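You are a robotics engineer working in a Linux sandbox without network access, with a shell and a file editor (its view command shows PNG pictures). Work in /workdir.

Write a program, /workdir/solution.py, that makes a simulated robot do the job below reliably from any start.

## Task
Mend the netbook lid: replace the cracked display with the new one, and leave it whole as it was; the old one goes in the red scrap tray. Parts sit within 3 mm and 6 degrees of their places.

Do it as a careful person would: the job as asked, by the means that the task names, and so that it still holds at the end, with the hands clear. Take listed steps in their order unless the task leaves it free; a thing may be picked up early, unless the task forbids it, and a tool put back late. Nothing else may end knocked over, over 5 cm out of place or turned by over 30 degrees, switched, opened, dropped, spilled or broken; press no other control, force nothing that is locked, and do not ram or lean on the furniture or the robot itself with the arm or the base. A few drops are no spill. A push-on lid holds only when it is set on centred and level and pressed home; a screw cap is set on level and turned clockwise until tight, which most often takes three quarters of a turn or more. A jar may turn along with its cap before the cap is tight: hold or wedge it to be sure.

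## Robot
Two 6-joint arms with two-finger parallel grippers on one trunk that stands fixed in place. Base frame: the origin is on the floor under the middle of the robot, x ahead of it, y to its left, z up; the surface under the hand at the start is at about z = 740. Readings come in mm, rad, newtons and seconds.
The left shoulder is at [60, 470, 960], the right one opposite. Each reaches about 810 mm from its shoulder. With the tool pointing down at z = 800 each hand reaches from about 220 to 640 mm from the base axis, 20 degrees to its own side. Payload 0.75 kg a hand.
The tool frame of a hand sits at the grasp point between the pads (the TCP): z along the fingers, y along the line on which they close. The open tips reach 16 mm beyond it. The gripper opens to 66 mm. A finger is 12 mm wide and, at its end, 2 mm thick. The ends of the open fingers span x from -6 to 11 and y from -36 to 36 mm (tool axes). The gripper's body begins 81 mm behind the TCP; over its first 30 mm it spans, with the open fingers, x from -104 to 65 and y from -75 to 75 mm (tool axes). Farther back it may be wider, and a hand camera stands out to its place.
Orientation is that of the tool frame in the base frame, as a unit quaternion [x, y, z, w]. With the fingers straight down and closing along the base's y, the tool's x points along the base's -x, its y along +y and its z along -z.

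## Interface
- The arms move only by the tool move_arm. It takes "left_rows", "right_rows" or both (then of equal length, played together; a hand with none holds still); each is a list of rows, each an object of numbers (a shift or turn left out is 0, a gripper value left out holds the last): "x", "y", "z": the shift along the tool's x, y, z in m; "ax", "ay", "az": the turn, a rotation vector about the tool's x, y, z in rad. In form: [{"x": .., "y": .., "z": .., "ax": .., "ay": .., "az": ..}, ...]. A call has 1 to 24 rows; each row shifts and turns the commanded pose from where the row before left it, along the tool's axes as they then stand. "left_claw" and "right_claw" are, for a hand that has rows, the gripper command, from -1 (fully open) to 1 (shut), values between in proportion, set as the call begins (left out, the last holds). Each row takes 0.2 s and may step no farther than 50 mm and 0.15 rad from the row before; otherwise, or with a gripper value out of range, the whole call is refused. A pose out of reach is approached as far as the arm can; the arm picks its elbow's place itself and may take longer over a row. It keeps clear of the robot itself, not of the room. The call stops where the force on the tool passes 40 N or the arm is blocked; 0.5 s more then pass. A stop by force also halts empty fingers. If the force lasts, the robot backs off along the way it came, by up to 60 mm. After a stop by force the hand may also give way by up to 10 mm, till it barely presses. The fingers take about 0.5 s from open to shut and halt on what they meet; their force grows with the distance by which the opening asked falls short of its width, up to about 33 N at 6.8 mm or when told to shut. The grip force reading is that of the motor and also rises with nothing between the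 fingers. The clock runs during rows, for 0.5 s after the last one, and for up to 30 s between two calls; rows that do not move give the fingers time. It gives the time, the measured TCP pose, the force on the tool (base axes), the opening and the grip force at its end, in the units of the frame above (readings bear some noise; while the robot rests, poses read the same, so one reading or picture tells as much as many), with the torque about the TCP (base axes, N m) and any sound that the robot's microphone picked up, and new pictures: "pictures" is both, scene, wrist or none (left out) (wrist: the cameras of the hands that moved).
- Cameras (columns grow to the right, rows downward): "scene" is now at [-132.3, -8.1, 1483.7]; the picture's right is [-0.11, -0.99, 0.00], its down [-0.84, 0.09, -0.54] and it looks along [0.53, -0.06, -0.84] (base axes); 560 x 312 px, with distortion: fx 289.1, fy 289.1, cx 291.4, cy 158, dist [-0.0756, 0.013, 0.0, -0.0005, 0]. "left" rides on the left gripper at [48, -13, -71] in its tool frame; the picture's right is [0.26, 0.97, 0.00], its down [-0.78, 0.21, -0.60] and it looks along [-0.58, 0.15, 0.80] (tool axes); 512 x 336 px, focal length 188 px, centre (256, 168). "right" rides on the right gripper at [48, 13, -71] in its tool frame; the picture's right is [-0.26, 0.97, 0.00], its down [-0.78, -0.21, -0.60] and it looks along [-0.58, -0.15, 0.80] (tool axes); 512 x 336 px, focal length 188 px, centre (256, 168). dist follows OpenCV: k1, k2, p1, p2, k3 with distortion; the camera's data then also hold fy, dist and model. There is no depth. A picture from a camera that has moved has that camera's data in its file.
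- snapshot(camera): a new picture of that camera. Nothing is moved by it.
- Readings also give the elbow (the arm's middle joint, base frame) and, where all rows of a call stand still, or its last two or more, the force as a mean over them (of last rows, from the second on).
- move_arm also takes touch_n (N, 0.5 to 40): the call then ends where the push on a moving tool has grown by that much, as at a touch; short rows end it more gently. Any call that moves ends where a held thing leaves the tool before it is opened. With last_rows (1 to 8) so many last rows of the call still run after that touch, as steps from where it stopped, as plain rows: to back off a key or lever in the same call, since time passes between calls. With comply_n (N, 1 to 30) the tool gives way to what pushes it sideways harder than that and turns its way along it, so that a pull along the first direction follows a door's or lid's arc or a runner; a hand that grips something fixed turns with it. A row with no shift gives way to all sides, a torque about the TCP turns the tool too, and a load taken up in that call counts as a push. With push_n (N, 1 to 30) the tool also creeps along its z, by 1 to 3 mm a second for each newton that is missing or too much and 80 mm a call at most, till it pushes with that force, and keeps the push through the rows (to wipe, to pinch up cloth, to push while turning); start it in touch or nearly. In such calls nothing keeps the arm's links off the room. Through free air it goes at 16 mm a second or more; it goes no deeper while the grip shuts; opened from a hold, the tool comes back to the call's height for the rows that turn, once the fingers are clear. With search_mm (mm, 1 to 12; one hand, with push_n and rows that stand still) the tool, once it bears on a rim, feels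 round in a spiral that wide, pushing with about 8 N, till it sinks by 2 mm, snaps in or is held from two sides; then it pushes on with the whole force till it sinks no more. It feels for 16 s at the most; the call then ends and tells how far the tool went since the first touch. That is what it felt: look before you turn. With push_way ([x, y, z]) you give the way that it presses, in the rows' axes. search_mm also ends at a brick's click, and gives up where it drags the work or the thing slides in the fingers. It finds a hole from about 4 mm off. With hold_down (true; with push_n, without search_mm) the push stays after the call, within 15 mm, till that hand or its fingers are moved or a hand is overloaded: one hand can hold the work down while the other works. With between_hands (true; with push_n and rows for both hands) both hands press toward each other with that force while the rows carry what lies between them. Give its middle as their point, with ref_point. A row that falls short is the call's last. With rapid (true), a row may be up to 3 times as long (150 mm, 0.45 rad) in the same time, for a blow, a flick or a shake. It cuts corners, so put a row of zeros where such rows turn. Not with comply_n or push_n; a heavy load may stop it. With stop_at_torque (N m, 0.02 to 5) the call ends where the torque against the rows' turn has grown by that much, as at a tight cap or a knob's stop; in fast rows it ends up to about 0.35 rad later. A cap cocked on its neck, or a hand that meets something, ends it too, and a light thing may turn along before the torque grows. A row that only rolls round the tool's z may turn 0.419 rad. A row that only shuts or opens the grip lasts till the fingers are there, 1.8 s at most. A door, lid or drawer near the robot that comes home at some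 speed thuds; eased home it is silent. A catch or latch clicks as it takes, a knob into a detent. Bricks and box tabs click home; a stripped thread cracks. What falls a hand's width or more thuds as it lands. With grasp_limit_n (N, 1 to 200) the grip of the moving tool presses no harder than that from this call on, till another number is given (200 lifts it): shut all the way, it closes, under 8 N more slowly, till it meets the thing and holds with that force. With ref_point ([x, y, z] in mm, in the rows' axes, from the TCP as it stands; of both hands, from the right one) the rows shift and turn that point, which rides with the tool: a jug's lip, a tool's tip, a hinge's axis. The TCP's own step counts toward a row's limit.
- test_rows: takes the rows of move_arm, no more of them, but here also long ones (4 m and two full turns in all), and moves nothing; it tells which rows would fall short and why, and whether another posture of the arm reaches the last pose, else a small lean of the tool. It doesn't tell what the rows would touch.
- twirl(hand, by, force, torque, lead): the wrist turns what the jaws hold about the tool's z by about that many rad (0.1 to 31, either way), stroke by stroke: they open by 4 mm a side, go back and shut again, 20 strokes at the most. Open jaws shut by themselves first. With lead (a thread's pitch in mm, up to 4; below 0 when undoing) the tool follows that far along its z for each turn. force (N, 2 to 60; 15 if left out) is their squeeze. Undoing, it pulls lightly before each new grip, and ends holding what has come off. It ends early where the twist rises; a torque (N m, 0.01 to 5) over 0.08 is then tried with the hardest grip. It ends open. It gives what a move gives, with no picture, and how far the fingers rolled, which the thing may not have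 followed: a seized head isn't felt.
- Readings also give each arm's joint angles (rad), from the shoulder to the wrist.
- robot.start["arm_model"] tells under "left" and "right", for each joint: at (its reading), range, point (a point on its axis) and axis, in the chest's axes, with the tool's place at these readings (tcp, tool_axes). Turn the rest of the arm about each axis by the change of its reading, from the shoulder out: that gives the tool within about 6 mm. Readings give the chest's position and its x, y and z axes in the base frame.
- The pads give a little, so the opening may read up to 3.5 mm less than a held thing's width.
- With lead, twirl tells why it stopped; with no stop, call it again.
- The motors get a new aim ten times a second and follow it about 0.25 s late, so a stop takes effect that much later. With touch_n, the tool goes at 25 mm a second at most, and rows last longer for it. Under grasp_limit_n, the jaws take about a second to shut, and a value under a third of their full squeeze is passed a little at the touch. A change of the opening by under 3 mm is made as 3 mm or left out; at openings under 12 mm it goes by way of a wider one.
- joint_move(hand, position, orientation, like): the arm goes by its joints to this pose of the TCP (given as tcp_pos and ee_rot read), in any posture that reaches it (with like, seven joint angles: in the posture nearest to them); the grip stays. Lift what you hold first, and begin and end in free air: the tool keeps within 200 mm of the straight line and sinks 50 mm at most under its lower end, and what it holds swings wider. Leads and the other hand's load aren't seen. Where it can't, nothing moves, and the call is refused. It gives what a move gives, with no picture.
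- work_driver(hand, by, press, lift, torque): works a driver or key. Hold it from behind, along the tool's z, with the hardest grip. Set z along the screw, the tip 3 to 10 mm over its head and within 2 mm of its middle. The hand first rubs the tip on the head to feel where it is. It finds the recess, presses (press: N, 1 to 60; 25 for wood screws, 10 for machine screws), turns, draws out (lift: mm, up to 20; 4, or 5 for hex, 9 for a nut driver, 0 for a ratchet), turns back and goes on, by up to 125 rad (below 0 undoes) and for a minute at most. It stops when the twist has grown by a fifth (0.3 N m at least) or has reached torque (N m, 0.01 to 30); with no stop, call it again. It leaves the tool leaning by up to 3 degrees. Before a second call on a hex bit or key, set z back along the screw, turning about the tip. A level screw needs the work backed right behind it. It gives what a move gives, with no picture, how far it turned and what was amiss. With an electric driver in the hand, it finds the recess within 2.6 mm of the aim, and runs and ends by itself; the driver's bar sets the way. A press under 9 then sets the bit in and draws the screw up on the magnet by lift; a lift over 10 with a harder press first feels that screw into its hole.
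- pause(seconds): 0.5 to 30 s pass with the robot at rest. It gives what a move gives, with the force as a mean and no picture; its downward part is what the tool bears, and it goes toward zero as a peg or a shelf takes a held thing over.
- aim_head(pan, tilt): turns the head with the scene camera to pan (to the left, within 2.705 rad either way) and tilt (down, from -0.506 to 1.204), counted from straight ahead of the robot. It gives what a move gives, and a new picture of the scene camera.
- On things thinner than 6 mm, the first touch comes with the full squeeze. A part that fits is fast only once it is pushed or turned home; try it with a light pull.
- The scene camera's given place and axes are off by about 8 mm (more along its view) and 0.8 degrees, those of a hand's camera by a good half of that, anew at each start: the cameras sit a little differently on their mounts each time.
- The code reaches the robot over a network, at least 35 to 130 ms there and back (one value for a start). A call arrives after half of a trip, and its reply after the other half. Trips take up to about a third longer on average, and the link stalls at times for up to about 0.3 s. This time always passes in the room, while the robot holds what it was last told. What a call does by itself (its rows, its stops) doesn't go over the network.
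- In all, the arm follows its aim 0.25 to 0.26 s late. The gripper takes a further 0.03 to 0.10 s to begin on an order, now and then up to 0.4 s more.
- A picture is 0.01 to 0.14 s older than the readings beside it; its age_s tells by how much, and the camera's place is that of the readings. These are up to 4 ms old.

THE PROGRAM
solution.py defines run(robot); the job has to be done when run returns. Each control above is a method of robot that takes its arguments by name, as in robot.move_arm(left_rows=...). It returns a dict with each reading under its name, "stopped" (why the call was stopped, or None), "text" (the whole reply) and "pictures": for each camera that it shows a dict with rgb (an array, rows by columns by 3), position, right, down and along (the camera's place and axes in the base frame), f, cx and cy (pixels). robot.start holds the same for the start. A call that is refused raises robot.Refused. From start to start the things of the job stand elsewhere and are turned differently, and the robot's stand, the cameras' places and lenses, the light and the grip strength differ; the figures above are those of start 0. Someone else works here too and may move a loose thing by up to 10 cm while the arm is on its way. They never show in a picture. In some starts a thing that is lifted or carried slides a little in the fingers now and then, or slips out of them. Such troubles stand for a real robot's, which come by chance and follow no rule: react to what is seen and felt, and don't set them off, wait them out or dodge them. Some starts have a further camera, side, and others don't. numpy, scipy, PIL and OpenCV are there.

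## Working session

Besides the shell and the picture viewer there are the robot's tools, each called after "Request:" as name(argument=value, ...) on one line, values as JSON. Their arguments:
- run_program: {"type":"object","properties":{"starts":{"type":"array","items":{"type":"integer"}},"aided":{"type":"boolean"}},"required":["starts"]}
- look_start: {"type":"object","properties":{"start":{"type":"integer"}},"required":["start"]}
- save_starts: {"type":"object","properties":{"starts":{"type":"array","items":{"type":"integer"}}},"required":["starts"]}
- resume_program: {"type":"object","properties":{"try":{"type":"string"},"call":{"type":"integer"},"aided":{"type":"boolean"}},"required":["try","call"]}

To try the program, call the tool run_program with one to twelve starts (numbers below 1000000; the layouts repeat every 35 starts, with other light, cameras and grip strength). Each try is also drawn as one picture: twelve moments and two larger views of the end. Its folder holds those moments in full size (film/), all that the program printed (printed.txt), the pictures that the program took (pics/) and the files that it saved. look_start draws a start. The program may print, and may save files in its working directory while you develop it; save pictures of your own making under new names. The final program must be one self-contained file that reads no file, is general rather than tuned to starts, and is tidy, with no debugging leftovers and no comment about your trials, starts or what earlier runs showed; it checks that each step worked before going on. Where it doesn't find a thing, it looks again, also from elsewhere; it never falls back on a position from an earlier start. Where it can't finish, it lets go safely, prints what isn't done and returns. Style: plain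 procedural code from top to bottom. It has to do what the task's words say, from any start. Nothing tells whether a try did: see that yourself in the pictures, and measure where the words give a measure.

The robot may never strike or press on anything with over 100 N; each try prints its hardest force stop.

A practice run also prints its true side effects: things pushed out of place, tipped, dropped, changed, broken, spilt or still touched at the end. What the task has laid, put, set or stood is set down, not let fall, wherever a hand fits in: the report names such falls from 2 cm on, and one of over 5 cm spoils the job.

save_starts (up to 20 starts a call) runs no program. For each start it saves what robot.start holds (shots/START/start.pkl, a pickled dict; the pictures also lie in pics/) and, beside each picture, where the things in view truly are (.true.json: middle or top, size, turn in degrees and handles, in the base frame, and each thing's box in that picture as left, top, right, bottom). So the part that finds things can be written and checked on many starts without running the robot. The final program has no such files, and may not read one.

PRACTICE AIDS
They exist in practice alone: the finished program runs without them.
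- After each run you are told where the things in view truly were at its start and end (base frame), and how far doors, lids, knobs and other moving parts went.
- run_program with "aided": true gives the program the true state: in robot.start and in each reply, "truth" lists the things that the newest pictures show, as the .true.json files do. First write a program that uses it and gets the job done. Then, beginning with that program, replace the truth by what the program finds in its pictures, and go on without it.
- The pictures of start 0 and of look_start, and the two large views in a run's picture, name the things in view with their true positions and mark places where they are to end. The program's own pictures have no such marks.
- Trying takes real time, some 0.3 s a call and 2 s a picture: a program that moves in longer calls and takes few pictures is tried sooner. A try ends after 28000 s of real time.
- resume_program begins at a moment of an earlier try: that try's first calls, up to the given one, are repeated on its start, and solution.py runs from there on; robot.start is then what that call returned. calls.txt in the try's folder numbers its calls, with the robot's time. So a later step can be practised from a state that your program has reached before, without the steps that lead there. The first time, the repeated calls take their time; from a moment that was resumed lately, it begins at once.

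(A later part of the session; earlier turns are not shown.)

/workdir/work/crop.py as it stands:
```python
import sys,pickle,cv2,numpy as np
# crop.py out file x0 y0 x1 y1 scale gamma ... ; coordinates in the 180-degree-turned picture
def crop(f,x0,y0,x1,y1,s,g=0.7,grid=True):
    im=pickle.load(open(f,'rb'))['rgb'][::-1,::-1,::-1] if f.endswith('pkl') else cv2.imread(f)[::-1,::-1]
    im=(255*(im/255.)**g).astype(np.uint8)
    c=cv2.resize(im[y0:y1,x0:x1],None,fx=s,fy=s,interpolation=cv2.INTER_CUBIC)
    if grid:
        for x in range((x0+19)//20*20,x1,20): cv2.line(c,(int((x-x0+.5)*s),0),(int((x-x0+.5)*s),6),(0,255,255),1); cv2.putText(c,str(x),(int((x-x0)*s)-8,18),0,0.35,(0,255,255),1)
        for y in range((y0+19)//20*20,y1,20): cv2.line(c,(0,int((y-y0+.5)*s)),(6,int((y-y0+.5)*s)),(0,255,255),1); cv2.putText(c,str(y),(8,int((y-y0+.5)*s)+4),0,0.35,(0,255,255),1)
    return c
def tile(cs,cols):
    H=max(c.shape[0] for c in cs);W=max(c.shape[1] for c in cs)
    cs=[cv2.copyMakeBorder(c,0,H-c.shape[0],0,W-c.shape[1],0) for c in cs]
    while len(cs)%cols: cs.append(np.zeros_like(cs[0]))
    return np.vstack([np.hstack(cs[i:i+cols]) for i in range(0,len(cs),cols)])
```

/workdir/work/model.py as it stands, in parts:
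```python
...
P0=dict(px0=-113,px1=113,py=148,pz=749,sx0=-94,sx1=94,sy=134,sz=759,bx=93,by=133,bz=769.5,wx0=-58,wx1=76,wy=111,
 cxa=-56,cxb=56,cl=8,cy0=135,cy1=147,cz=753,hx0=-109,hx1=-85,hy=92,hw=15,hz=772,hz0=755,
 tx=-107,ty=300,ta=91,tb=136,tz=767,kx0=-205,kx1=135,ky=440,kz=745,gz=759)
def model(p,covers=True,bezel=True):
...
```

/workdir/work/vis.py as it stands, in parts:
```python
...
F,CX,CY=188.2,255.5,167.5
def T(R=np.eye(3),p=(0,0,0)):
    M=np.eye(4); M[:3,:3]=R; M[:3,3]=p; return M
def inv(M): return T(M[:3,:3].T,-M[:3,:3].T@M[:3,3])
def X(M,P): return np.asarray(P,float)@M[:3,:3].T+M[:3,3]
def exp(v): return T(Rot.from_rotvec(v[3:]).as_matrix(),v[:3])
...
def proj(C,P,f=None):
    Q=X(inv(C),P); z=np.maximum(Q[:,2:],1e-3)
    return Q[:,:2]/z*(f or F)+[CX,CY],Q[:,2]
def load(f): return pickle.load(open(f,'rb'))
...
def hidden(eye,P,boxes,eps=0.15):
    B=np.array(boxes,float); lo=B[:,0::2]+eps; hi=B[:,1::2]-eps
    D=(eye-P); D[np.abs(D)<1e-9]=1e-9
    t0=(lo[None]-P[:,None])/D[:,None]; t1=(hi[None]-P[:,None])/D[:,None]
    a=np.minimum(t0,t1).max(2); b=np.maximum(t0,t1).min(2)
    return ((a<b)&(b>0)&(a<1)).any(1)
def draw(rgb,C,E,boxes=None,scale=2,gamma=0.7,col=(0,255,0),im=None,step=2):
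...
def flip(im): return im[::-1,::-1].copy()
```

Request:
run_program(starts=[0,1,2,3,5,9], aided=true)

```text
start 0: the program ran to its end; ended at 89 s after 88 calls; force stops 0; side effects: none; picture: runs/006_start0/film.png
truly, at the start (base frame, mm): new display middle [402.0, -381.0, 759.0], turned -109.0 degrees; black bezel middle [493.0, 0.0, 764.0], turned -90.0 degrees; grey hinge cover middle [396.0, 92.0, 764.0], turned -90.0 degrees; grey hinge cover middle [396.0, -92.0, 764.0], turned -90.0 degrees; cracked display middle [497.0, 0.0, 760.0], turned -90.0 degrees; lid scrap top [386.0, 300.0, 749.0], turned -90.0 degrees; blue kit board middle [458.0, 0.0, 746.0], turned -90.0 degrees; netbook lid middle [493.0, 0.0, 757.0], turned -90.0 degrees; red scrap tray middle [386.0, 300.0, 756.0], turned -90.0 degrees
truly, at the end (base frame, mm): new display middle [402.0, -381.0, 759.0], turned -109.0 degrees; black bezel middle [493.0, 0.0, 764.0], turned -90.0 degrees; grey hinge cover middle [396.0, 92.0, 764.0], turned -90.0 degrees; grey hinge cover middle [396.0, -92.0, 764.0], turned -90.0 degrees; cracked display middle [497.0, 0.0, 760.0], turned -90.0 degrees; lid scrap top [386.0, 300.0, 749.0], turned -90.0 degrees; red scrap tray middle [386.0, 300.0, 756.0], turned -90.0 degrees

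start 1: the program ran to its end; ended at 83 s after 88 calls; force stops 0; side effects: none; picture: runs/006_start1/film.png
truly, at the start (base frame, mm): new display middle [370.0, -339.0, 759.0], turned 93.0 degrees; black bezel middle [493.0, 0.0, 764.0], turned -90.0 degrees; grey hinge cover middle [396.0, 92.0, 764.0], turned -90.0 degrees; grey hinge cover middle [396.0, -92.0, 764.0], turned -90.0 degrees; cracked display middle [497.0, 0.0, 760.0], turned -90.0 degrees; lid scrap top [386.0, 300.0, 749.0], turned -90.0 degrees; red scrap tray middle [386.0, 300.0, 756.0], turned -90.0 degrees; blue kit board middle [458.0, 0.0, 746.0], turned -90.0 degrees; netbook lid middle [493.0, 0.0, 757.0], turned -90.0 degrees; lid leaflet middle [749.0, 1.0, 873.0], turned -91.0 degrees
truly, at the end (base frame, mm): new display middle [370.0, -339.0, 759.0], turned 93.0 degrees; black bezel middle [493.0, 0.0, 764.0], turned -90.0 degrees; grey hinge cover middle [396.0, 92.0, 764.0], turned -90.0 degrees; grey hinge cover middle [396.0, -92.0, 764.0], turned -90.0 degrees; cracked display middle [497.0, 0.0, 760.0], turned -90.0 degrees; lid scrap top [386.0, 300.0, 749.0], turned -90.0 degrees; red scrap tray middle [386.0, 300.0, 756.0], turned -90.0 degrees

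start 2: the program ran to its end; ended at 86 s after 88 calls; force stops 0; side effects: none; picture: runs/006_start2/film.png
truly, at the start (base frame, mm): new display middle [415.0, -220.0, 757.0], turned 178.0 degrees; black bezel middle [493.0, 100.0, 764.0], turned -90.0 degrees; grey hinge cover middle [396.0, 192.0, 764.0], turned -90.0 degrees; grey hinge cover middle [396.0, 8.0, 764.0], turned -90.0 degrees; cracked display middle [497.0, 100.0, 760.0], turned -90.0 degrees; lid scrap top [386.0, 400.0, 749.0], turned -90.0 degrees; blue kit board middle [458.0, 100.0, 746.0], turned -90.0 degrees; netbook lid middle [493.0, 100.0, 757.0], turned -90.0 degrees; red scrap tray middle [386.0, 400.0, 756.0], turned -90.0 degrees
truly, at the end (base frame, mm): new display middle [415.0, -220.0, 757.0], turned 178.0 degrees; black bezel middle [493.0, 100.0, 764.0], turned -90.0 degrees; grey hinge cover middle [396.0, 192.0, 764.0], turned -90.0 degrees; grey hinge cover middle [396.0, 8.0, 764.0], turned -90.0 degrees; cracked display middle [497.0, 100.0, 760.0], turned -90.0 degrees; lid scrap top [386.0, 400.0, 749.0], turned -90.0 degrees; red scrap tray middle [386.0, 400.0, 756.0], turned -90.0 degrees; blue kit board middle [458.0, 100.0, 746.0], turned -90.0 degrees; netbook lid middle [493.0, 100.0, 757.0], turned -90.0 degrees

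start 3: the program ran to its end; ended at 85 s after 88 calls; force stops 0; side effects: none; picture: runs/006_start3/film.png
truly, at the start (base frame, mm): new display middle [397.0, -380.0, 759.0], turned -88.0 degrees; black bezel middle [493.0, 0.0, 764.0], turned -90.0 degrees; grey hinge cover middle [396.0, 92.0, 764.0], turned -90.0 degrees; grey hinge cover middle [396.0, -92.0, 764.0], turned -90.0 degrees; cracked display middle [497.0, 0.0, 760.0], turned -90.0 degrees; lid scrap top [386.0, 300.0, 749.0], turned -90.0 degrees; red scrap tray middle [386.0, 300.0, 756.0], turned -90.0 degrees; blue kit board middle [458.0, 0.0, 746.0], turned -90.0 degrees; netbook lid middle [493.0, 0.0, 757.0], turned -90.0 degrees
truly, at the end (base frame, mm): new display middle [397.0, -380.0, 759.0], turned -88.0 degrees; black bezel middle [493.0, 0.0, 764.0], turned -90.0 degrees; grey hinge cover middle [396.0, 92.0, 764.0], turned -90.0 degrees; grey hinge cover middle [396.0, -92.0, 764.0], turned -90.0 degrees; cracked display middle [497.0, 0.0, 760.0], turned -90.0 degrees; lid scrap top [386.0, 300.0, 749.0], turned -90.0 degrees; red scrap tray middle [386.0, 300.0, 756.0], turned -90.0 degrees

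start 5: the program ran to its end; ended at 92 s after 88 calls; force stops 0; side effects: none; picture: runs/006_start5/film.png
truly, at the start (base frame, mm): new display middle [415.0, -338.0, 759.0], turned 125.0 degrees; black bezel middle [493.0, 0.0, 764.0], turned -90.0 degrees; grey hinge cover middle [396.0, 92.0, 764.0], turned -90.0 degrees; grey hinge cover middle [396.0, -92.0, 764.0], turned -90.0 degrees; cracked display middle [497.0, 0.0, 760.0], turned -90.0 degrees; lid scrap top [386.0, 300.0, 749.0], turned -90.0 degrees; blue kit board middle [458.0, 0.0, 746.0], turned -90.0 degrees; netbook lid middle [493.0, 0.0, 757.0], turned -90.0 degrees; red scrap tray middle [386.0, 300.0, 756.0], turned -90.0 degrees; lid leaflet middle [750.0, -3.0, 873.0], turned -90.0 degrees
truly, at the end (base frame, mm): new display middle [415.0, -338.0, 759.0], turned 125.0 degrees; black bezel middle [493.0, 0.0, 764.0], turned -90.0 degrees; grey hinge cover middle [396.0, 92.0, 764.0], turned -90.0 degrees; grey hinge cover middle [396.0, -92.0, 764.0], turned -90.0 degrees; cracked display middle [497.0, 0.0, 760.0], turned -90.0 degrees; lid scrap top [386.0, 300.0, 749.0], turned -90.0 degrees; red scrap tray middle [386.0, 300.0, 756.0], turned -90.0 degrees

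start 9: the program ran to its end; ended at 86 s after 88 calls; force stops 0; side effects: none; picture: runs/006_start9/film.png
truly, at the start (base frame, mm): new display middle [439.0, -439.0, 759.0], turned 138.0 degrees; black bezel middle [493.0, -100.0, 764.0], turned -90.0 degrees; grey hinge cover middle [396.0, -8.0, 764.0], turned -90.0 degrees; grey hinge cover middle [396.0, -192.0, 764.0], turned -90.0 degrees; cracked display middle [497.0, -100.0, 760.0], turned -90.0 degrees; lid scrap top [386.0, 200.0, 749.0], turned -90.0 degrees; red scrap tray middle [386.0, 200.0, 756.0], turned -90.0 degrees; blue kit board middle [458.0, -100.0, 746.0], turned -90.0 degrees; netbook lid middle [493.0, -100.0, 757.0], turned -90.0 degrees; lid leaflet middle [750.0, -106.0, 873.0], turned -88.0 degrees
truly, at the end (base frame, mm): new display middle [439.0, -439.0, 759.0], turned 138.0 degrees; black bezel middle [493.0, -100.0, 764.0], turned -90.0 degrees; grey hinge cover middle [396.0, -8.0, 764.0], turned -90.0 degrees; grey hinge cover middle [396.0, -192.0, 764.0], turned -90.0 degrees; cracked display middle [497.0, -100.0, 760.0], turned -90.0 degrees; lid scrap top [386.0, 200.0, 749.0], turned -90.0 degrees; red scrap tray middle [386.0, 200.0, 756.0], turned -90.0 degrees; blue kit board middle [458.0, -100.0, 746.0], turned -90.0 degrees; netbook lid middle [493.0, -100.0, 757.0], turned -90.0 degrees
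```

```bash
cd /workdir/work; python3 -c "
from crop import *
R='../runs/006_start0/'
cv2.imwrite('a.png',tile([crop(R+'left_claw-1.pkl',100,70,420,240,2.6,0.5),crop(R+'left_claw0.pkl',100,70,420,240,2.6,0.5),crop(R+'left_claw1.pkl',100,70,420,240,2.6,0.5),crop('../runs/006_start3/right_claw0.5.pkl',100,70,420,240,2.6,0.5)],2))
"
```

```text
(no output)
```

View /workdir/work/a.png

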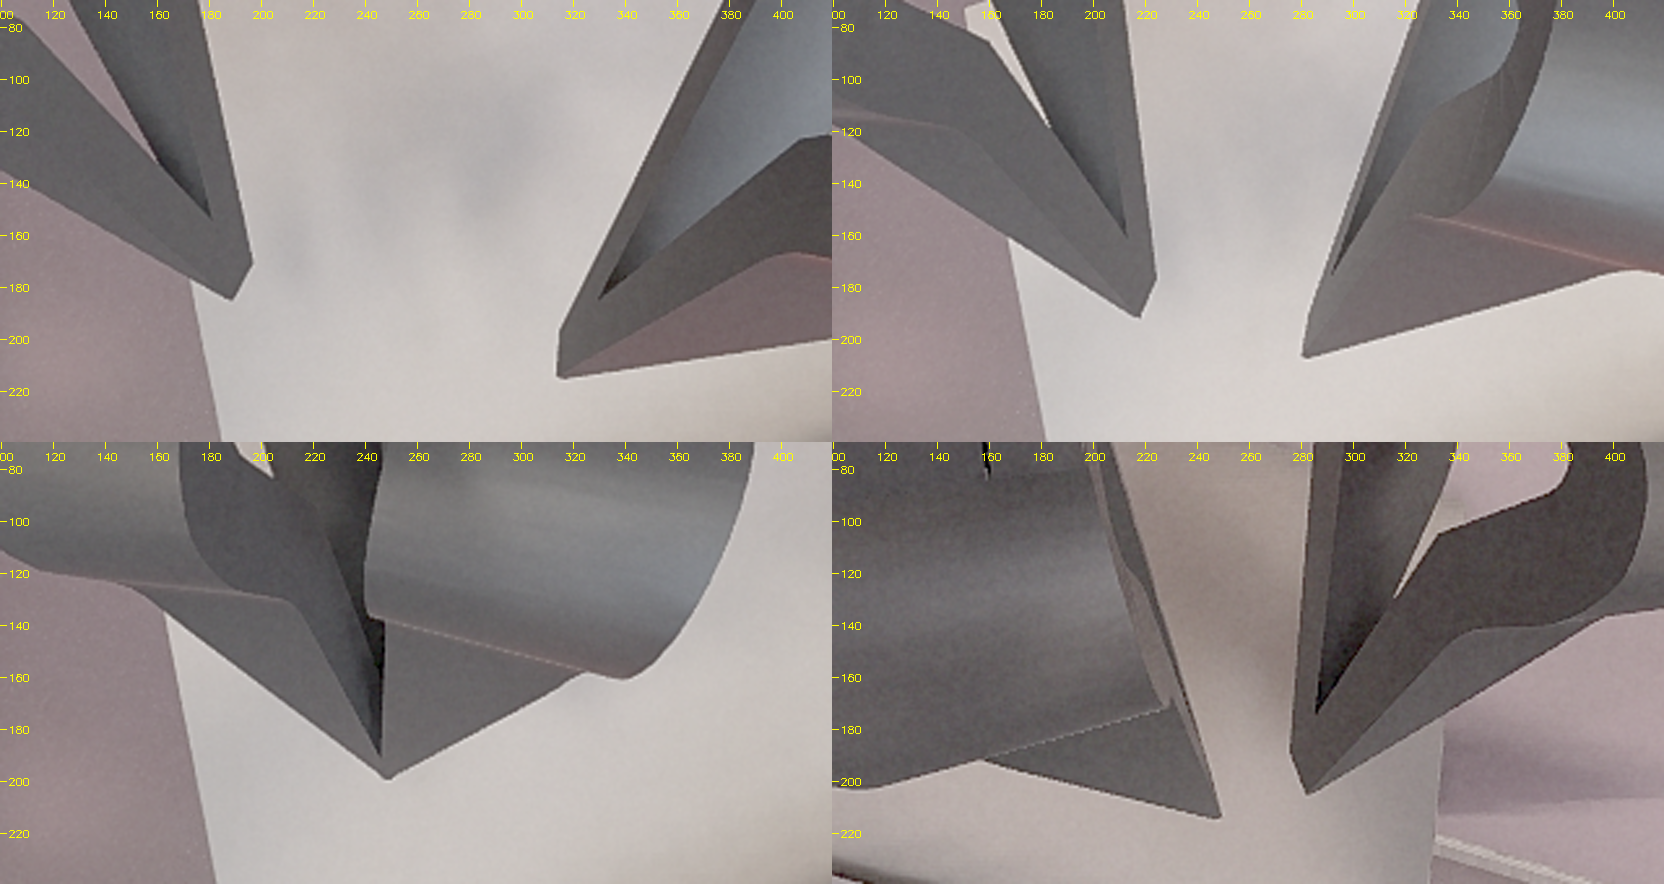

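```bash
cd /workdir/work; cat > fing.py <<'EOF'
from vis import *
from scipy.optimize import least_squares
import glob
def nominal(h):
    s=1 if h=='right' else -1
    R=np.array([[-0.258*s,0.966,0],[-0.775,-0.2075*s,-0.5967],[-0.5764,-0.154*s,0.8025]]).T
    return T(Rot.from_matrix(R).as_matrix(),(48,12.8*s,-71.5))
def fedges(m,gap,L=30):
    xa,xb,zt,t,ka,kc,kt,g0=m; E=[]
    for s in (1,-1):
        y=s*(gap/2+g0)
        E+=[((xa-ka*2,y,zt-2),(xa-ka*L*1.5,y,zt-L*1.5)),((xa+1.5,y,zt),(xb-1.5,y,zt)),((xb+kc*2,y+s*(t+2*kt),zt-2),(xb+kc*L,y+s*(t+kt*L),zt-L))]
    return E
def samples(E,n=(20,6,20)):
    P=[];D=[];I=[]
    for i,(a,b) in enumerate(E):
        a=np.array(a);b=np.array(b);k=n[i%3]
        P.append(a+(b-a)*np.linspace(0,1,k)[:,None]);D.append(np.tile((b-a)/np.linalg.norm(b-a),(k,1)));I+=[i]*k
    return np.vstack(P),np.vstack(D),np.array(I)
def normals(C,P,D):
    uv,z=proj(C,P); t=proj(C,P+D*.1)[0]-uv; t/=np.linalg.norm(t,axis=1)[:,None]
    return uv,np.c_[-t[:,1],t[:,0]]
def prof(im,uv,n,s):
    q=uv[:,None]+n[:,None]*s[None,:,None]
    return map_coordinates(im,[q[...,1],q[...,0]],order=1,mode='nearest')
def oriented(C,m,gap):
    P,D,I=samples(fedges(m,gap)); uv,n=normals(C,P,D)
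    sg=np.where(I<3,1,-1); ins=proj(C,np.c_[np.full(len(P),(m[0]+m[1])/2),sg*(gap/2+3),np.full(len(P),m[2]-10)])[0]
    n*=np.sign(((uv-ins)*n).sum(1))[:,None]
    return P,uv,n,I
if __name__=='__main__':
    m=np.array([-4,6,16,1,.1,.4,.45,0])
    C=nominal('left')
    pts={66.1:[(196.5,171),(189,185),(178,70),(100,134),(314.5,197),(314,215),(378,70),(420,199)],33:[(224,176),(217.5,192),(212.5,70),(100,120),(283,192),(280.5,207),(324,70),(390,175)]}
    def res(x):
        m=np.r_[x[:2],16,.7,x[2:5],0]; Cc=T(p=x[5:8])@C; r=[]
        for g,pp in pts.items():
            pp=np.array([511,335])-np.array(pp); E=fedges(m,g)
            for k,s in ((0,1),(1,-1)):
                r+=list(proj(Cc,[(m[0],s*g/2,16),(m[1],s*(g/2+.35),16)])[0].ravel()-pp[4*k:4*k+2].ravel())
                for e,q in ((E[3*k],pp[4*k+2]),(E[3*k+2],pp[4*k+3])):
                    a,b=proj(Cc,e)[0]; t=(b-a)/np.linalg.norm(b-a); r.append(t[0]*(q-a)[1]-t[1]*(q-a)[0])
        return np.r_[r,x[5:8]*.1]
    r=least_squares(res,[-4,6,.1,.4,.45,0,0,0]); print(r.x.round(3),r.fun.round(1))
EOF
python3 fing.py
```

```text
[-3.061e+00  6.248e+00  1.670e-01  2.580e-01  3.140e-01 -1.000e-03
 -1.197e+00  1.491e+00] [-1.5 -0.  -0.8  0.4  4.2  1.  -3.2 -1.4 -3.2 -0.5  1.9 -3.1 -1.8 -1.4
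 -1.4  0.3 -2.7 -2.7 -2.4  1.  -2.5 -0.2  8.8  0.5 -0.  -0.1  0.1]
```

```bash
cd /workdir/work; cat > fing2.py <<'EOF'
from fing import *
# free-form: measure the three outline lines of each finger per picture, then fit
from scipy import ndimage as ni
def outline(d):
    g=cv2.GaussianBlur(d['rgb'].astype(np.float32).mean(2),(0,0),0.7)
    return g
def fe(m,gap,L=30):
    E=[]
    for s,mm in ((1,m[:8]),(-1,m[8:16])):
        xa,xb,t,ka,kc,kt,ki,zt=mm
        y=s*(gap/2+m[16])
        E+=[((xa-ka*2,y+s*ki*2,zt-2),(xa-ka*L*1.5,y+s*ki*L*1.5,zt-L*1.5)),((xa+1.5,y,zt),(xb-1.5,y,zt)),((xb+kc*2,y+s*(t+2*kt),zt-2),(xb+kc*L,y+s*(t+kt*L),zt-L))]
    return E
def ori(C,m,gap):
    P,D,I=samples(fe(m,gap)); uv,n=normals(C,P,D)
    sg=np.where(I<3,1,-1); ins=proj(C,np.c_[np.full(len(P),1.5),sg*(gap/2+2),np.full(len(P),6)])[0]
    n*=np.sign(((uv-ins)*n).sum(1))[:,None]
    return P,uv,n,I
m=np.array([-3,6.2,.7,.167,.258,.314,0,16]*2+[0.])
sets=[]
for run in sorted(glob.glob('../runs/006_start*')):
    for h in ('left','right'):
        ds=[load(f'{run}/{h}_claw{c}.pkl') for c in (-1,-0.5,0)]
        sets.append((h,[(outline(d),d['last'][h+'_finger_gap']) for d in ds]))
offs=np.zeros((len(sets),6))
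def cam(h,o):
    C=nominal(h); return T(Rot.from_rotvec(o[3:]).as_matrix()@C[:3,:3],C[:3,3]+o[:3])
for k,(h,ims) in enumerate(sets):
    best=[]
    for dx in np.arange(-12,12.1,2):
      for dy in np.arange(-12,12.1,2):
        for dz in np.arange(-12,12.1,3):
            C=cam(h,np.r_[dx,dy,dz,0,0,0]); sc=0
            for g,gap in ims[:1]:
                P,uv,n,I=ori(C,m,gap); v=prof(g,uv,n,np.array([-4.,4])); sc+=np.clip(v[:,1]-v[:,0],-30,30).mean()
            best.append((sc,dx,dy,dz))
    offs[k,:3]=max(best)[1:]
for it,W in enumerate([10,7,5,3,2,2]):
    obs=[]
    for k,(h,ims) in enumerate(sets):
        for g,gap in ims:
            P,uv,n,I=ori(cam(h,offs[k]),m,gap); s=np.arange(-W-.5,W+.6,.25)
            v=prof(g,uv,n,s); dv=v[:,4:]-v[:,:-4]; j=dv.argmax(1); e=s[2:-2][j]
            obs.append((k,h,gap,uv+n*e[:,None],n,dv.max(1)>4))
    def res(x):
        mm=x[:17]; o=x[17:].reshape(-1,6); r=[]
        for k,h,gap,q,n,ok in obs:
            P=samples(fe(mm,gap))[0]; r.append((((proj(cam(h,o[k]),P)[0]-q)*n).sum(1))*ok)
        return np.r_[np.concatenate(r),(o/[4,4,4,.008,.008,.008]).ravel()*1.5,(mm[[7,15]].mean()-16)*50,(mm[7]-mm[15])*5]
    r=least_squares(res,np.r_[m,offs.ravel()],loss='soft_l1',f_scale=.5,x_scale='jac',max_nfev=8)
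    m=r.x[:17]; offs=r.x[17:].reshape(-1,6)
    print(W,np.median(np.abs(r.fun)).round(3),m.round(3))
np.set_printoptions(suppress=True,linewidth=150)
print(np.c_[offs[:,:3],np.degrees(offs[:,3:])].round(2))
pickle.dump((m,offs),open('fing.pkl','wb'))
EOF
time python3 fing2.py
```

```text
10 0.589 [-2.8510e+00  6.3240e+00  9.3100e-01  1.6500e-01  2.6200e-01  3.2600e-01
  1.4000e-02  1.5983e+01 -3.0880e+00  6.2640e+00  8.4400e-01  1.7100e-01
  2.5900e-01  3.1800e-01  4.0000e-03  1.6008e+01  1.0800e-01]
7 0.464 [-3.0880e+00  6.3330e+00  9.8100e-01  1.7500e-01  2.6000e-01  3.2500e-01
  2.0000e-02  1.5987e+01 -3.2560e+00  6.2810e+00  9.1200e-01  1.7800e-01
  2.5800e-01  3.1800e-01  9.0000e-03  1.6011e+01  1.5600e-01]
5 0.176 [-3.248  6.558  1.864  0.328  0.216  0.413  0.084 15.985 -3.316  6.526
  1.931  0.328  0.216  0.412  0.086 16.015  0.   ]
3 0.175 [-1.799  7.964  1.95   0.356  0.207  0.433  0.098 15.978 -1.82   7.89
  2.114  0.357  0.21   0.423  0.098 16.022  0.024]
2 0.222 [-1.846  7.92   2.095  0.356  0.207  0.427  0.098 15.992 -1.781  7.986
  1.998  0.357  0.21   0.422  0.099 16.008  0.031]
2 0.239 [-1.853  7.905  2.094  0.356  0.208  0.426  0.098 15.991 -1.81   7.932
  2.077  0.357  0.209  0.425  0.1   16.009  0.027]
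[[ 2.48 -2.09  0.25 -0.   -0.02  0.48]
 [-0.88  0.6   3.77  0.51 -0.02 -0.3 ]
 [ 3.13  0.51 -8.23 -0.06  0.03 -0.19]
 [ 2.3   2.61 -2.01 -0.2   0.27 -0.18]
 [ 4.51  0.81 -2.66  0.15  0.05 -0.06]
 [ 9.11  1.01 -1.72 -0.05  0.01 -0.02]
 [-3.   -5.48  9.27  0.06 -0.12  0.22]
 [-2.73  2.81 -1.16 -0.01 -0.27  0.38]
 [-4.87  7.93  0.17 -0.14 -0.04 -0.12]
 [-2.21  1.94  3.01 -0.31  0.13  0.05]
 [ 0.42 -0.05  2.31 -0.02 -0.24 -0.02]
 [-1.43  2.96  0.78  0.19  0.22  0.19]]
real	0m30.933s
user	0m33.938s
sys	0m0.116s
```

```bash
cd /workdir/work; cat >> vis.py <<'EOF'
def nominal(h):
    s=1 if h=='right' else -1
    R=np.array([[-0.258*s,0.966,0],[-0.775,-0.2075*s,-0.5967],[-0.5764,-0.154*s,0.8025]]).T
    return T(Rot.from_matrix(R).as_matrix(),(48,12.8*s,-71.5))
def mount(h,o):
    C=nominal(h); return T(Rot.from_rotvec(o[3:]).as_matrix()@C[:3,:3],C[:3,3]+o[:3])
FH=np.array([(-1.8,0,16),(7.9,0,16),(7.9,2.1,16),(-1.8,2.1,16),(-23,6,-44),(-23,28,-44),(16,4,-24),(16,19,-24)],float)
FB=np.array([(16,4,-24),(16,19,-24),(26,5,-31),(26,23,-31),(30,5,-42),(30,27,-42),(20,7,-62),(20,36,-62),(-30,8,-62),(-30,40,-62),(-23,6,-44)],float)
def finger_mask(M,gap,grow=4):
    m=np.zeros((336,512),np.uint8)
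    for s in (1,-1):
        for H in (FH,FB):
            P=(H+[0,gap/2,0])*[1,s,1]; uv,z=proj(M,P)
            cv2.fillConvexPoly(m,cv2.convexHull(np.clip(uv,-5000,5000).round().astype(np.int32)),1)
    return cv2.dilate(m,np.ones((2*grow+1,)*2,np.uint8))>0 if grow else m>0
def tool(last,h): return T(Rot.from_quat(last[h+'_ee_rot']).as_matrix(),last[h+'_tcp_pos'])
EOF
python3 -c "
from vis import *
from crop import tile
m,offs=pickle.load(open('fing.pkl','rb'))
ims=[]
for k,run,h in ((0,0,'left'),(2,1,'left'),(7,3,'right')):
  for c in (-1,0,1):
    d=load(f'../runs/006_start{run}/{h}_claw{c}.pkl'); M=mount(h,offs[k]); mk=finger_mask(M,d['last'][h+'_finger_gap'],0)
    im=(255*(d['rgb'][:,:,::-1]/255.)**.5).astype(np.uint8); e=cv2.morphologyEx(mk.astype(np.uint8),cv2.MORPH_GRADIENT,np.ones((2,2)))>0; im[e]=(0,255,0); ims.append(flip(im))
cv2.imwrite('a.png',tile(ims,3))
"
```

```text
(no output)
```

View /workdir/work/a.png

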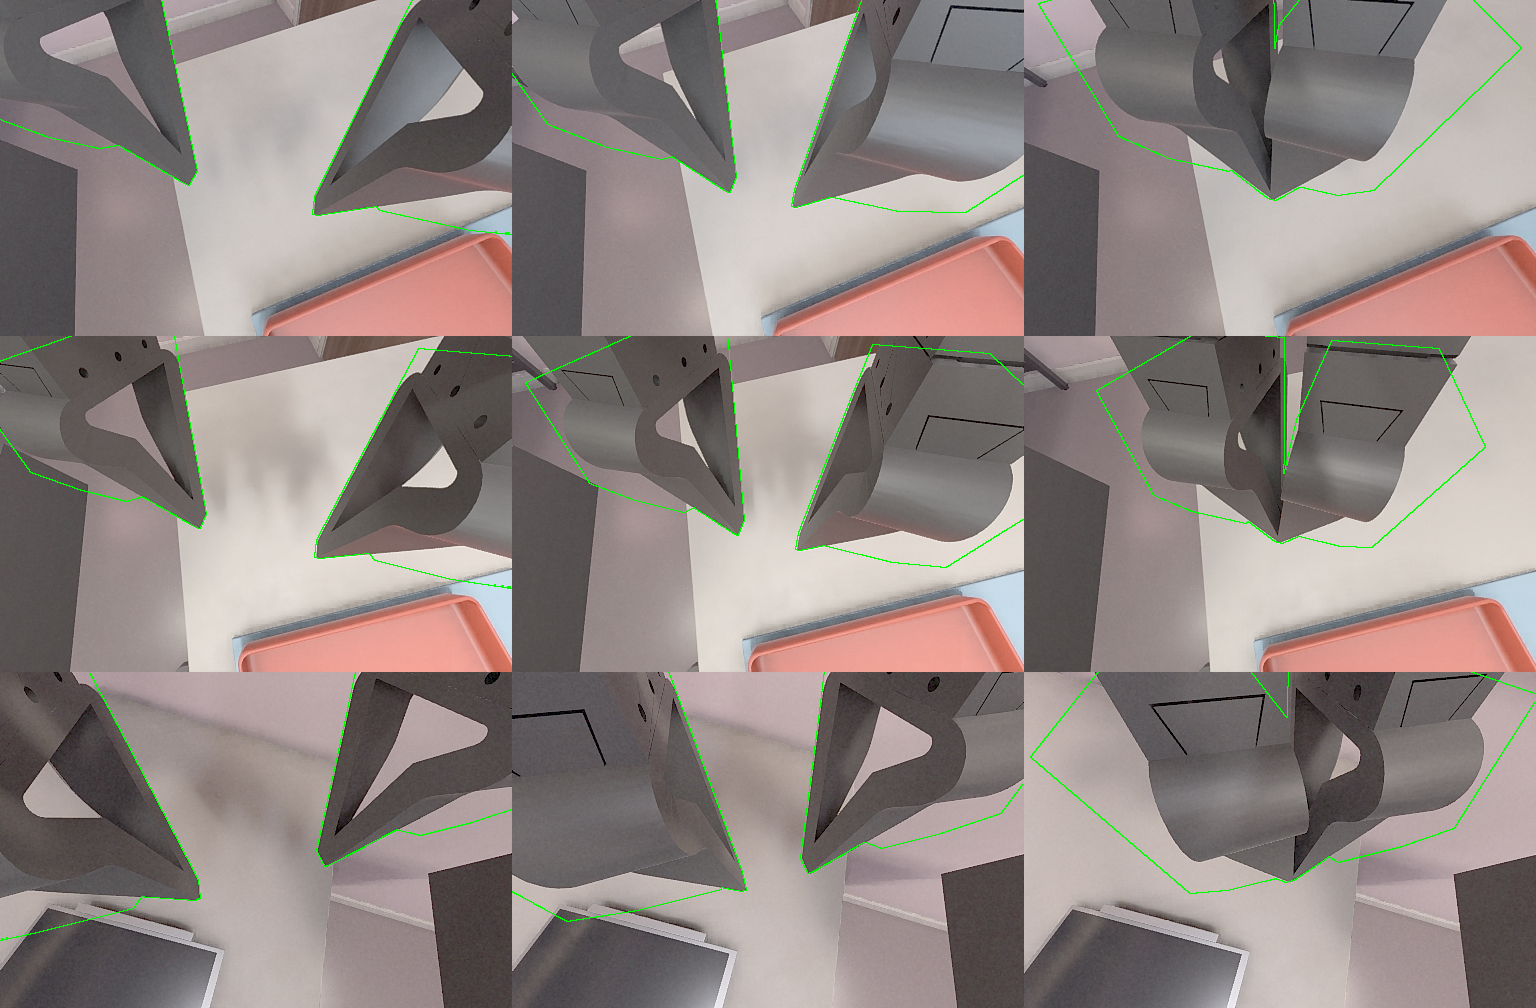

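```bash
cd /workdir/work; python3 - <<'EOF'
import re
s=open('vis.py').read()
s=re.sub(r"FB=np.array.*","FB=np.array([(14,4,-16),(14,16,-16),(20,5,-26),(20,20,-26),(22,5,-36),(22,23,-36),(15,6,-75),(15,27,-75),(-30,8,-75),(-30,32,-75),(-23,6,-44)],float)",s)
s=s.replace("(16,4,-24),(16,19,-24)],float)","(14.6,3,-16),(14.6,16,-16)],float)")
open('vis.py','w').write(s)
EOF
cat > fit.py <<'EOF'
from vis import *
class View:
    def __init__(s,rgb,mask=None):
        a=cv2.GaussianBlur(rgb.astype(np.float32),(0,0),0.7); s.rgb=rgb
        tot=a.sum(2)+40
        s.ch={'grey':np.sqrt(a.mean(2)+5)*20,'blue':(a[...,2]-a[...,0])/tot*500,'red':(a[...,0]-a[...,1])/tot*250}
        s.mask=np.zeros(rgb.shape[:2],bool) if mask is None else mask
def sample(E,C,step=5):
    """E: list of (a,b,kind,out). points evenly spaced in picture -> idx, frac"""
    I=[];Fr=[]
    for i,e in enumerate(E):
        a,b=np.array(e[0],float),np.array(e[1],float)
        t=np.linspace(0,1,200); uv,z=proj(C,a+(b-a)*t[:,None])
        ok=(z>15)&(uv[:,0]>3)&(uv[:,0]<508)&(uv[:,1]>3)&(uv[:,1]<332)
        if ok.sum()<2: continue
        t=t[ok];uv=uv[ok]; L=np.r_[0,np.cumsum(np.linalg.norm(np.diff(uv,axis=0),axis=1))]
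        if L[-1]<5: continue
        n=max(1,int((L[-1]-3)/step)); q=1.5+(np.arange(n)+.5)*(L[-1]-3)/n
        Fr+=list(np.interp(q,L,t)); I+=[i]*n
    return np.array(I,int),np.array(Fr)
def points(E,I,Fr):
    A=np.array([e[0] for e in E],float)[I];B=np.array([e[1] for e in E],float)[I]
    D=B-A
    return A+D*Fr[:,None],D/np.linalg.norm(D,axis=1)[:,None]
def measure(v,C,E,boxes,W,step=5,thr=2.5):
    I,Fr=sample(E,C,step)
    if not len(I): return None
    P,D=points(E,I,Fr); uv,z=proj(C,P)
    ok=~v.mask[uv[:,1].round().astype(int).clip(0,335),uv[:,0].round().astype(int).clip(0,511)]
    if boxes: ok&=~hidden(C[:3,3],P,boxes)
    I,Fr,P,D,uv=I[ok],Fr[ok],P[ok],D[ok],uv[ok]
    if not len(I): return None
    t=proj(C,P+D*.1)[0]-uv; t/=np.linalg.norm(t,axis=1)[:,None]; n=np.c_[-t[:,1],t[:,0]]
    O=np.array([e[3] if len(e)>3 else (0,0,0) for e in E],float)[I]
    sg=np.sign(((proj(C,P+O*.1)[0]-uv)*n).sum(1)); n*=np.where(sg<0,-1,1)[:,None]
    kind=np.array([e[2] if len(e)>2 else 'any' for e in E])[I]
    s=np.arange(-W-1.5,W+1.6,.5)
    q=uv[:,None,None]+n[:,None,None]*s[None,:,None,None]+t[:,None,None]*np.array([-2,0,2.])[None,None,:,None]
    g={}
    for k,im in v.ch.items():
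        p=map_coordinates(im,[q[...,1],q[...,0]],order=1,mode='nearest').mean(2); g[k]=(p[:,4:]-p[:,:-4])/2
    s=s[2:-2]
    G=np.sqrt(g['grey']**2+.3*g['blue']**2+.3*g['red']**2)
    for k in g:
        G[kind==k+'+']=g[k][kind==k+'+']; G[kind==k+'-']=-g[k][kind==k+'-']
    qq=q[:,2:-2,1]; bad=v.mask[qq[...,1].round().astype(int).clip(0,335),qq[...,0].round().astype(int).clip(0,511)]
    pk=np.zeros_like(G); pk[:,1:-1]=G[:,1:-1]*((G[:,1:-1]>=G[:,2:])&(G[:,1:-1]>G[:,:-2])); pk[bad]=0; pk[pk<thr]=0
    j=(np.sqrt(pk)*np.exp(-.5*(s/(W*.7))**2)).argmax(1).clip(1,len(s)-2); r=np.arange(len(j))
    a,b,c=G[r,j-1],G[r,j],G[r,j+1]; e=s[j]+.5*np.clip((a-c)/(2*(a-2*b+c)-1e-9),-1,1)
    w=np.clip(pk[r,j]/8,0,1)
    return dict(I=I,Fr=Fr,P=P,q=uv+n*e[:,None],n=n,w=w,e=e)
def solve(C,m,C0,sig,scale,piv,its=6):
    for it in range(its):
        Q=X(inv(C),m['P']); uv=Q[:,:2]/Q[:,2:]*F+[CX,CY]; r=((uv-m['q'])*m['n']).sum(1)
        gq=np.c_[m['n']*F/Q[:,2:],-(m['n']*Q[:,:2]).sum(1)*F/Q[:,2]**2]; gw=gq@C[:3,:3].T
        c=X(C,[piv])[0]; J=-np.c_[gw,np.cross(m['P']-c,gw)]
        w=m['w']/(1+(r/scale)**2)**2/(scale**2*4)
        d0=np.r_[c-X(C0,[piv])[0],Rot.from_matrix(C[:3,:3]@C0[:3,:3].T).as_rotvec()]
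        H=J.T@(J*w[:,None])+np.diag(1/sig**2); dx=-np.linalg.solve(H,J.T@(w*r)+d0/sig**2)
        C=T(p=c+dx[:3])@T(Rot.from_rotvec(dx[3:]).as_matrix())@T(p=-c)@C
    return C,r,H
def track(v,C0,stages,boxes,sig=np.array([10,10,10,.05,.05,.05]),piv=(0,0,100),C=None):
    if C is None: C=C0
    for E,W in stages:
        m=measure(v,C,E,boxes,W)
        if m is None: return C,0,None
        C,r,H=solve(C,m,C0,sig,max(W/3,.7),piv)
    return C,((np.abs(r)<1)&(m['w']>0)).mean(),m
def ring(b,kind,z=None,trim=0):
    x0,x1,y0,y1,z0,z1=b; z=z1 if z is None else z
    return [((x0,y0+trim,z),(x0,y1-trim,z),kind,(-1,0,0)),((x1,y0+trim,z),(x1,y1-trim,z),kind,(1,0,0)),((x0+trim,y0,z),(x1-trim,y0,z),kind,(0,-1,0)),((x0+trim,y1,z),(x1-trim,y1,z),kind,(0,1,0))]
def silhouette(b,eye,kind,trim=0):
    x0,x1,y0,y1,z0,z1=b; top=ring(b,kind,z1,trim); bot=ring(b,kind,z0,trim)
    return [bo if f else to for to,bo,f in zip(top,bot,(eye[0]<x0,eye[0]>x1,eye[1]<y0,eye[1]>y1))]
EOF
cat > ba.py <<'EOF'
from fit import *
from model import *
import glob,sys
from crop import tile
fm,offs=pickle.load(open('fing.pkl','rb'))
def coarse(p,eye):
    g=type('g',(),p)
    E=silhouette((g.px0,g.px1,-g.py,g.py,g.kz,g.pz),eye,'blue+')
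    E+=silhouette((g.tx-g.ta,g.tx+g.ta,g.ty-g.tb,g.ty+g.tb,g.kz,g.tz),eye,'red-',12)
    E+=ring((g.kx0,g.kx1,-g.ky,g.ky,740,g.kz),'blue-')
    for s in (1,-1):
        for x in (g.cxa,g.cxb): E+=silhouette((x-g.cl,x+g.cl,*sorted((s*g.cy0,s*g.cy1)),g.pz,g.cz),eye,'red-')
    return E
def fine(p,eye):
    E,B=model(p); g=type('g',(),p)
    return coarse(p,eye)+E['bezel']+E['win']+E['cover']+E['shell'][:4]+ring((g.px0,g.px1,-g.py,g.py,g.kz,g.pz),'any')
if __name__=='__main__':
    V=[]
    for k,run in enumerate(sorted(glob.glob('../runs/006_start*'))):
        st=load(run+'/start.pkl'); L=[t['centre'] for t in st['truth'] if t['name']=='netbook lid'][0]
        for j,h in enumerate(('left','right')):
            M=mount(h,offs[2*k+j]); mk=finger_mask(M,66.1)
            for f in sorted(glob.glob(f'{run}/{h}_lid*.pkl')):
                d=load(f); v=View(d['rgb'],mk); C0=T(p=(-L[0],-L[1],0))@tool(d['last'],h)@M
                eye=C0[:3,3]; Ec=coarse(P0,eye); Ef=fine(P0,eye)
                C,q,m=track(v,C0,[(Ec,25),(Ec,14),(Ec,7),(Ef,4),(Ef,2.5)],model(P0)[1])
                V.append(dict(f=f,h=h,M=M,C0=C0,C=C,q=q,L=L,k=k))
            print(run[-6:],h,np.round([x['q'] for x in V[-12:]],2))
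    pickle.dump(V,open('V.pkl','wb'))
EOF
time python3 ba.py
```

```text
start0 left [0.49 0.63 0.62 0.55 0.43 0.73 0.59 0.67 0.41 0.55 0.53 0.66]
start0 right [0.59 0.56 0.54 0.77 0.61 0.36 0.6  0.73 0.63 0.65 0.67 0.53]
start1 left [0.62 0.7  0.73 0.67 0.58 0.52 0.46 0.65 0.58 0.51 0.74 0.6 ]
start1 right [0.72 0.67 0.58 0.45 0.66 0.53 0.72 0.51 0.67 0.7  0.56 0.7 ]
start2 left [0.56 0.47 0.6  0.55 0.65 0.62 0.38 0.52 0.5  0.67 0.53 0.55]
start2 right [0.56 0.67 0.56 0.61 0.55 0.66 0.45 0.47 0.7  0.72 0.57 0.6 ]
start3 left [0.5  0.55 0.5  0.63 0.58 0.64 0.62 0.65 0.54 0.52 0.46 0.55]
start3 right [0.64 0.68 0.59 0.62 0.61 0.58 0.7  0.48 0.56 0.64 0.58 0.51]
start5 left [0.66 0.61 0.31 0.49 0.45 0.55 0.44 0.54 0.56 0.54 0.64 0.24]
start5 right [0.6  0.67 0.33 0.43 0.59 0.56 0.69 0.49 0.57 0.69 0.68 0.47]
start9 left [0.67 0.65 0.49 0.69 0.57 0.72 0.63 0.6  0.65 0.66 0.69 0.71]
start9 right [0.68 0.55 0.49 0.59 0.63 0.51 0.66 0.64 0.59 0.7  0.49 0.45]
real	0m10.146s
user	0m10.056s
sys	0m0.189s
```

```bash
cd /workdir/work; cat > ba2.py <<'EOF'
from ba import *
def bundle(V,p,keys,edgef,boxf,Ws,sig=np.array([10,10,10,.05,.05,.05]),psig=5):
    for W in Ws:
        Hs=np.eye(len(keys))/psig**2; bs=np.zeros(len(keys))
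        for x in V:
            v=x['v']; C=x['C']; eye=C[:3,3]; E=edgef(p,eye); B=boxf(p)
            m=measure(v,C,E,B,W)
            if m is None: continue
            sc=max(W/3,.7); C,r,H=solve(C,m,x['C0'],sig,sc,(0,0,100)); x['C']=C; x['q']=((np.abs(r)<1)&(m['w']>0)).mean()
            Q=X(inv(C),m['P']); gq=np.c_[m['n']*F/Q[:,2:],-(m['n']*Q[:,:2]).sum(1)*F/Q[:,2]**2]; gw=gq@C[:3,:3].T
            Jc=-np.c_[gw,np.cross(m['P']-X(C,[(0,0,100)])[0],gw)]
            Jp=np.array([((points(edgef({**p,k:p[k]+.1},eye),m['I'],m['Fr'])[0]-m['P'])*gw).sum(1)/.1 for k in keys]).T
            w=m['w']/(1+(r/sc)**2)**2/(sc**2*4); A=Jc.T@(Jp*w[:,None])
            Hs+=Jp.T@(Jp*w[:,None])-A.T@np.linalg.solve(H,A); bs+=Jp.T@(w*r)
        d=-np.linalg.solve(Hs,bs)*1.3
        p={**p,**{k:p[k]+e for k,e in zip(keys,d)}}
        print(W,np.mean([x['q'] for x in V]).round(3),{k:round(float(p[k]),1) for k in keys},flush=True)
    return p
if __name__=='__main__':
    V=load('V.pkl')
    for x in V: x['v']=View(load(x['f'])['rgb'],finger_mask(x['M'],66.1))
    keys=[k for k in P0 if k not in ('px0','px1','py','kz','gz','sz','hz0','hy')]
    p=bundle([x for x in V if x['q']>.5],dict(P0),keys,fine,lambda p:model(p)[1],[4,4,3,3,2.5,2.5,2,2])
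    pickle.dump(p,open('p.pkl','wb'))
EOF
time python3 ba2.py | tail -3
```

```text
2.5 0.763 {'pz': 747.2, 'sx0': -92.6, 'sx1': 94.3, 'sy': 132.6, 'bx': 93.2, 'by': 132.8, 'bz': 766.5, 'wx0': -54.3, 'wx1': 76.5, 'wy': 111.9, 'cxa': -56.7, 'cxb': 59.2, 'cl': 8.9, 'cy0': 132.3, 'cy1': 148.3, 'cz': 745.5, 'hx0': -109.1, 'hx1': -85.5, 'hw': 15.2, 'hz': 768.4, 'tx': -106.7, 'ty': 301.7, 'ta': 89.7, 'tb': 137.3, 'tz': 763.4, 'kx0': -203.9, 'kx1': 133.0, 'ky': 435.1}
2 0.769 {'pz': 747.2, 'sx0': -92.6, 'sx1': 94.3, 'sy': 132.6, 'bx': 93.1, 'by': 132.7, 'bz': 766.4, 'wx0': -54.0, 'wx1': 76.3, 'wy': 111.9, 'cxa': -56.8, 'cxb': 59.2, 'cl': 9.0, 'cy0': 132.2, 'cy1': 148.3, 'cz': 744.4, 'hx0': -109.1, 'hx1': -85.5, 'hw': 15.2, 'hz': 768.4, 'tx': -106.8, 'ty': 301.0, 'ta': 89.6, 'tb': 136.5, 'tz': 763.5, 'kx0': -203.9, 'kx1': 132.9, 'ky': 434.8}
2 0.773 {'pz': 747.1, 'sx0': -92.5, 'sx1': 94.2, 'sy': 132.6, 'bx': 93.1, 'by': 132.7, 'bz': 766.3, 'wx0': -53.9, 'wx1': 76.0, 'wy': 111.9, 'cxa': -56.7, 'cxb': 59.1, 'cl': 9.0, 'cy0': 132.2, 'cy1': 148.3, 'cz': 744.3, 'hx0': -109.1, 'hx1': -85.4, 'hw': 15.1, 'hz': 768.3, 'tx': -106.8, 'ty': 300.8, 'ta': 89.5, 'tb': 136.3, 'tz': 763.4, 'kx0': -203.8, 'kx1': 132.7, 'ky': 434.3}
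real	0m22.544s
user	0m22.135s
sys	0m0.552s
```

```bash
cd /workdir/work; cat > ba3.py <<'EOF'
from ba2 import *
V=load('V.pkl')
for x in V: x['v']=View(load(x['f'])['rgb'],finger_mask(x['M'],66.1))
p=dict(P0); p.update(wx0=-54,cxa=-57,cxb=59,cz=752,sy=133,sx0=-93,sx1=93,cl=8,cy0=134)
keys=['pz','wx0','wx1','wy','cxa','cxb','cy0','cy1','cl','sx0','sx1','sy','kx0','kx1','ky','ta','tb','tz','kz','px0','px1','py']
V=[x for x in V if x['q']>.5]
p=bundle(V,p,keys,fine,lambda p:model(p)[1],[4,3,3,2.5,2,2])
pickle.dump((p,[{k:v for k,v in x.items() if k!='v'} for x in V]),open('p.pkl','wb'))
EOF
python3 ba3.py | tail -1; python3 -c "
from ba2 import *
p,V=load('p.pkl')
V=[x for x in V if x['k']==0 and x['h']=='left']
V.sort(key=lambda x:x['C'][2,3])
ims=[]
for x in V[:2]:
    print(x['f'],x['q'])
    ims.append(flip(draw(load(x['f'])['rgb'],x['C'],[e[:2] for e in fine(p,x['C'][:3,3])],model(p)[1],scale=3.4,step=3))[330:,:])
cv2.imwrite('a.png',tile(ims,1))
"
```

```text
2 0.761 {'pz': 750.9, 'wx0': -53.5, 'wx1': 74.9, 'wy': 112.0, 'cxa': -61.1, 'cxb': 57.7, 'cy0': 132.3, 'cy1': 147.9, 'cl': 8.2, 'sx0': -92.6, 'sx1': 92.7, 'sy': 132.7, 'kx0': -204.0, 'kx1': 131.2, 'ky': 432.8, 'ta': 89.4, 'tb': 135.6, 'tz': 767.0, 'kz': 748.8, 'px0': -113.1, 'px1': 110.4, 'py': 148.0}
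../runs/006_start0/left_lid01.pkl 0.8535564853556485
../runs/006_start0/left_lid05.pkl 0.918
```

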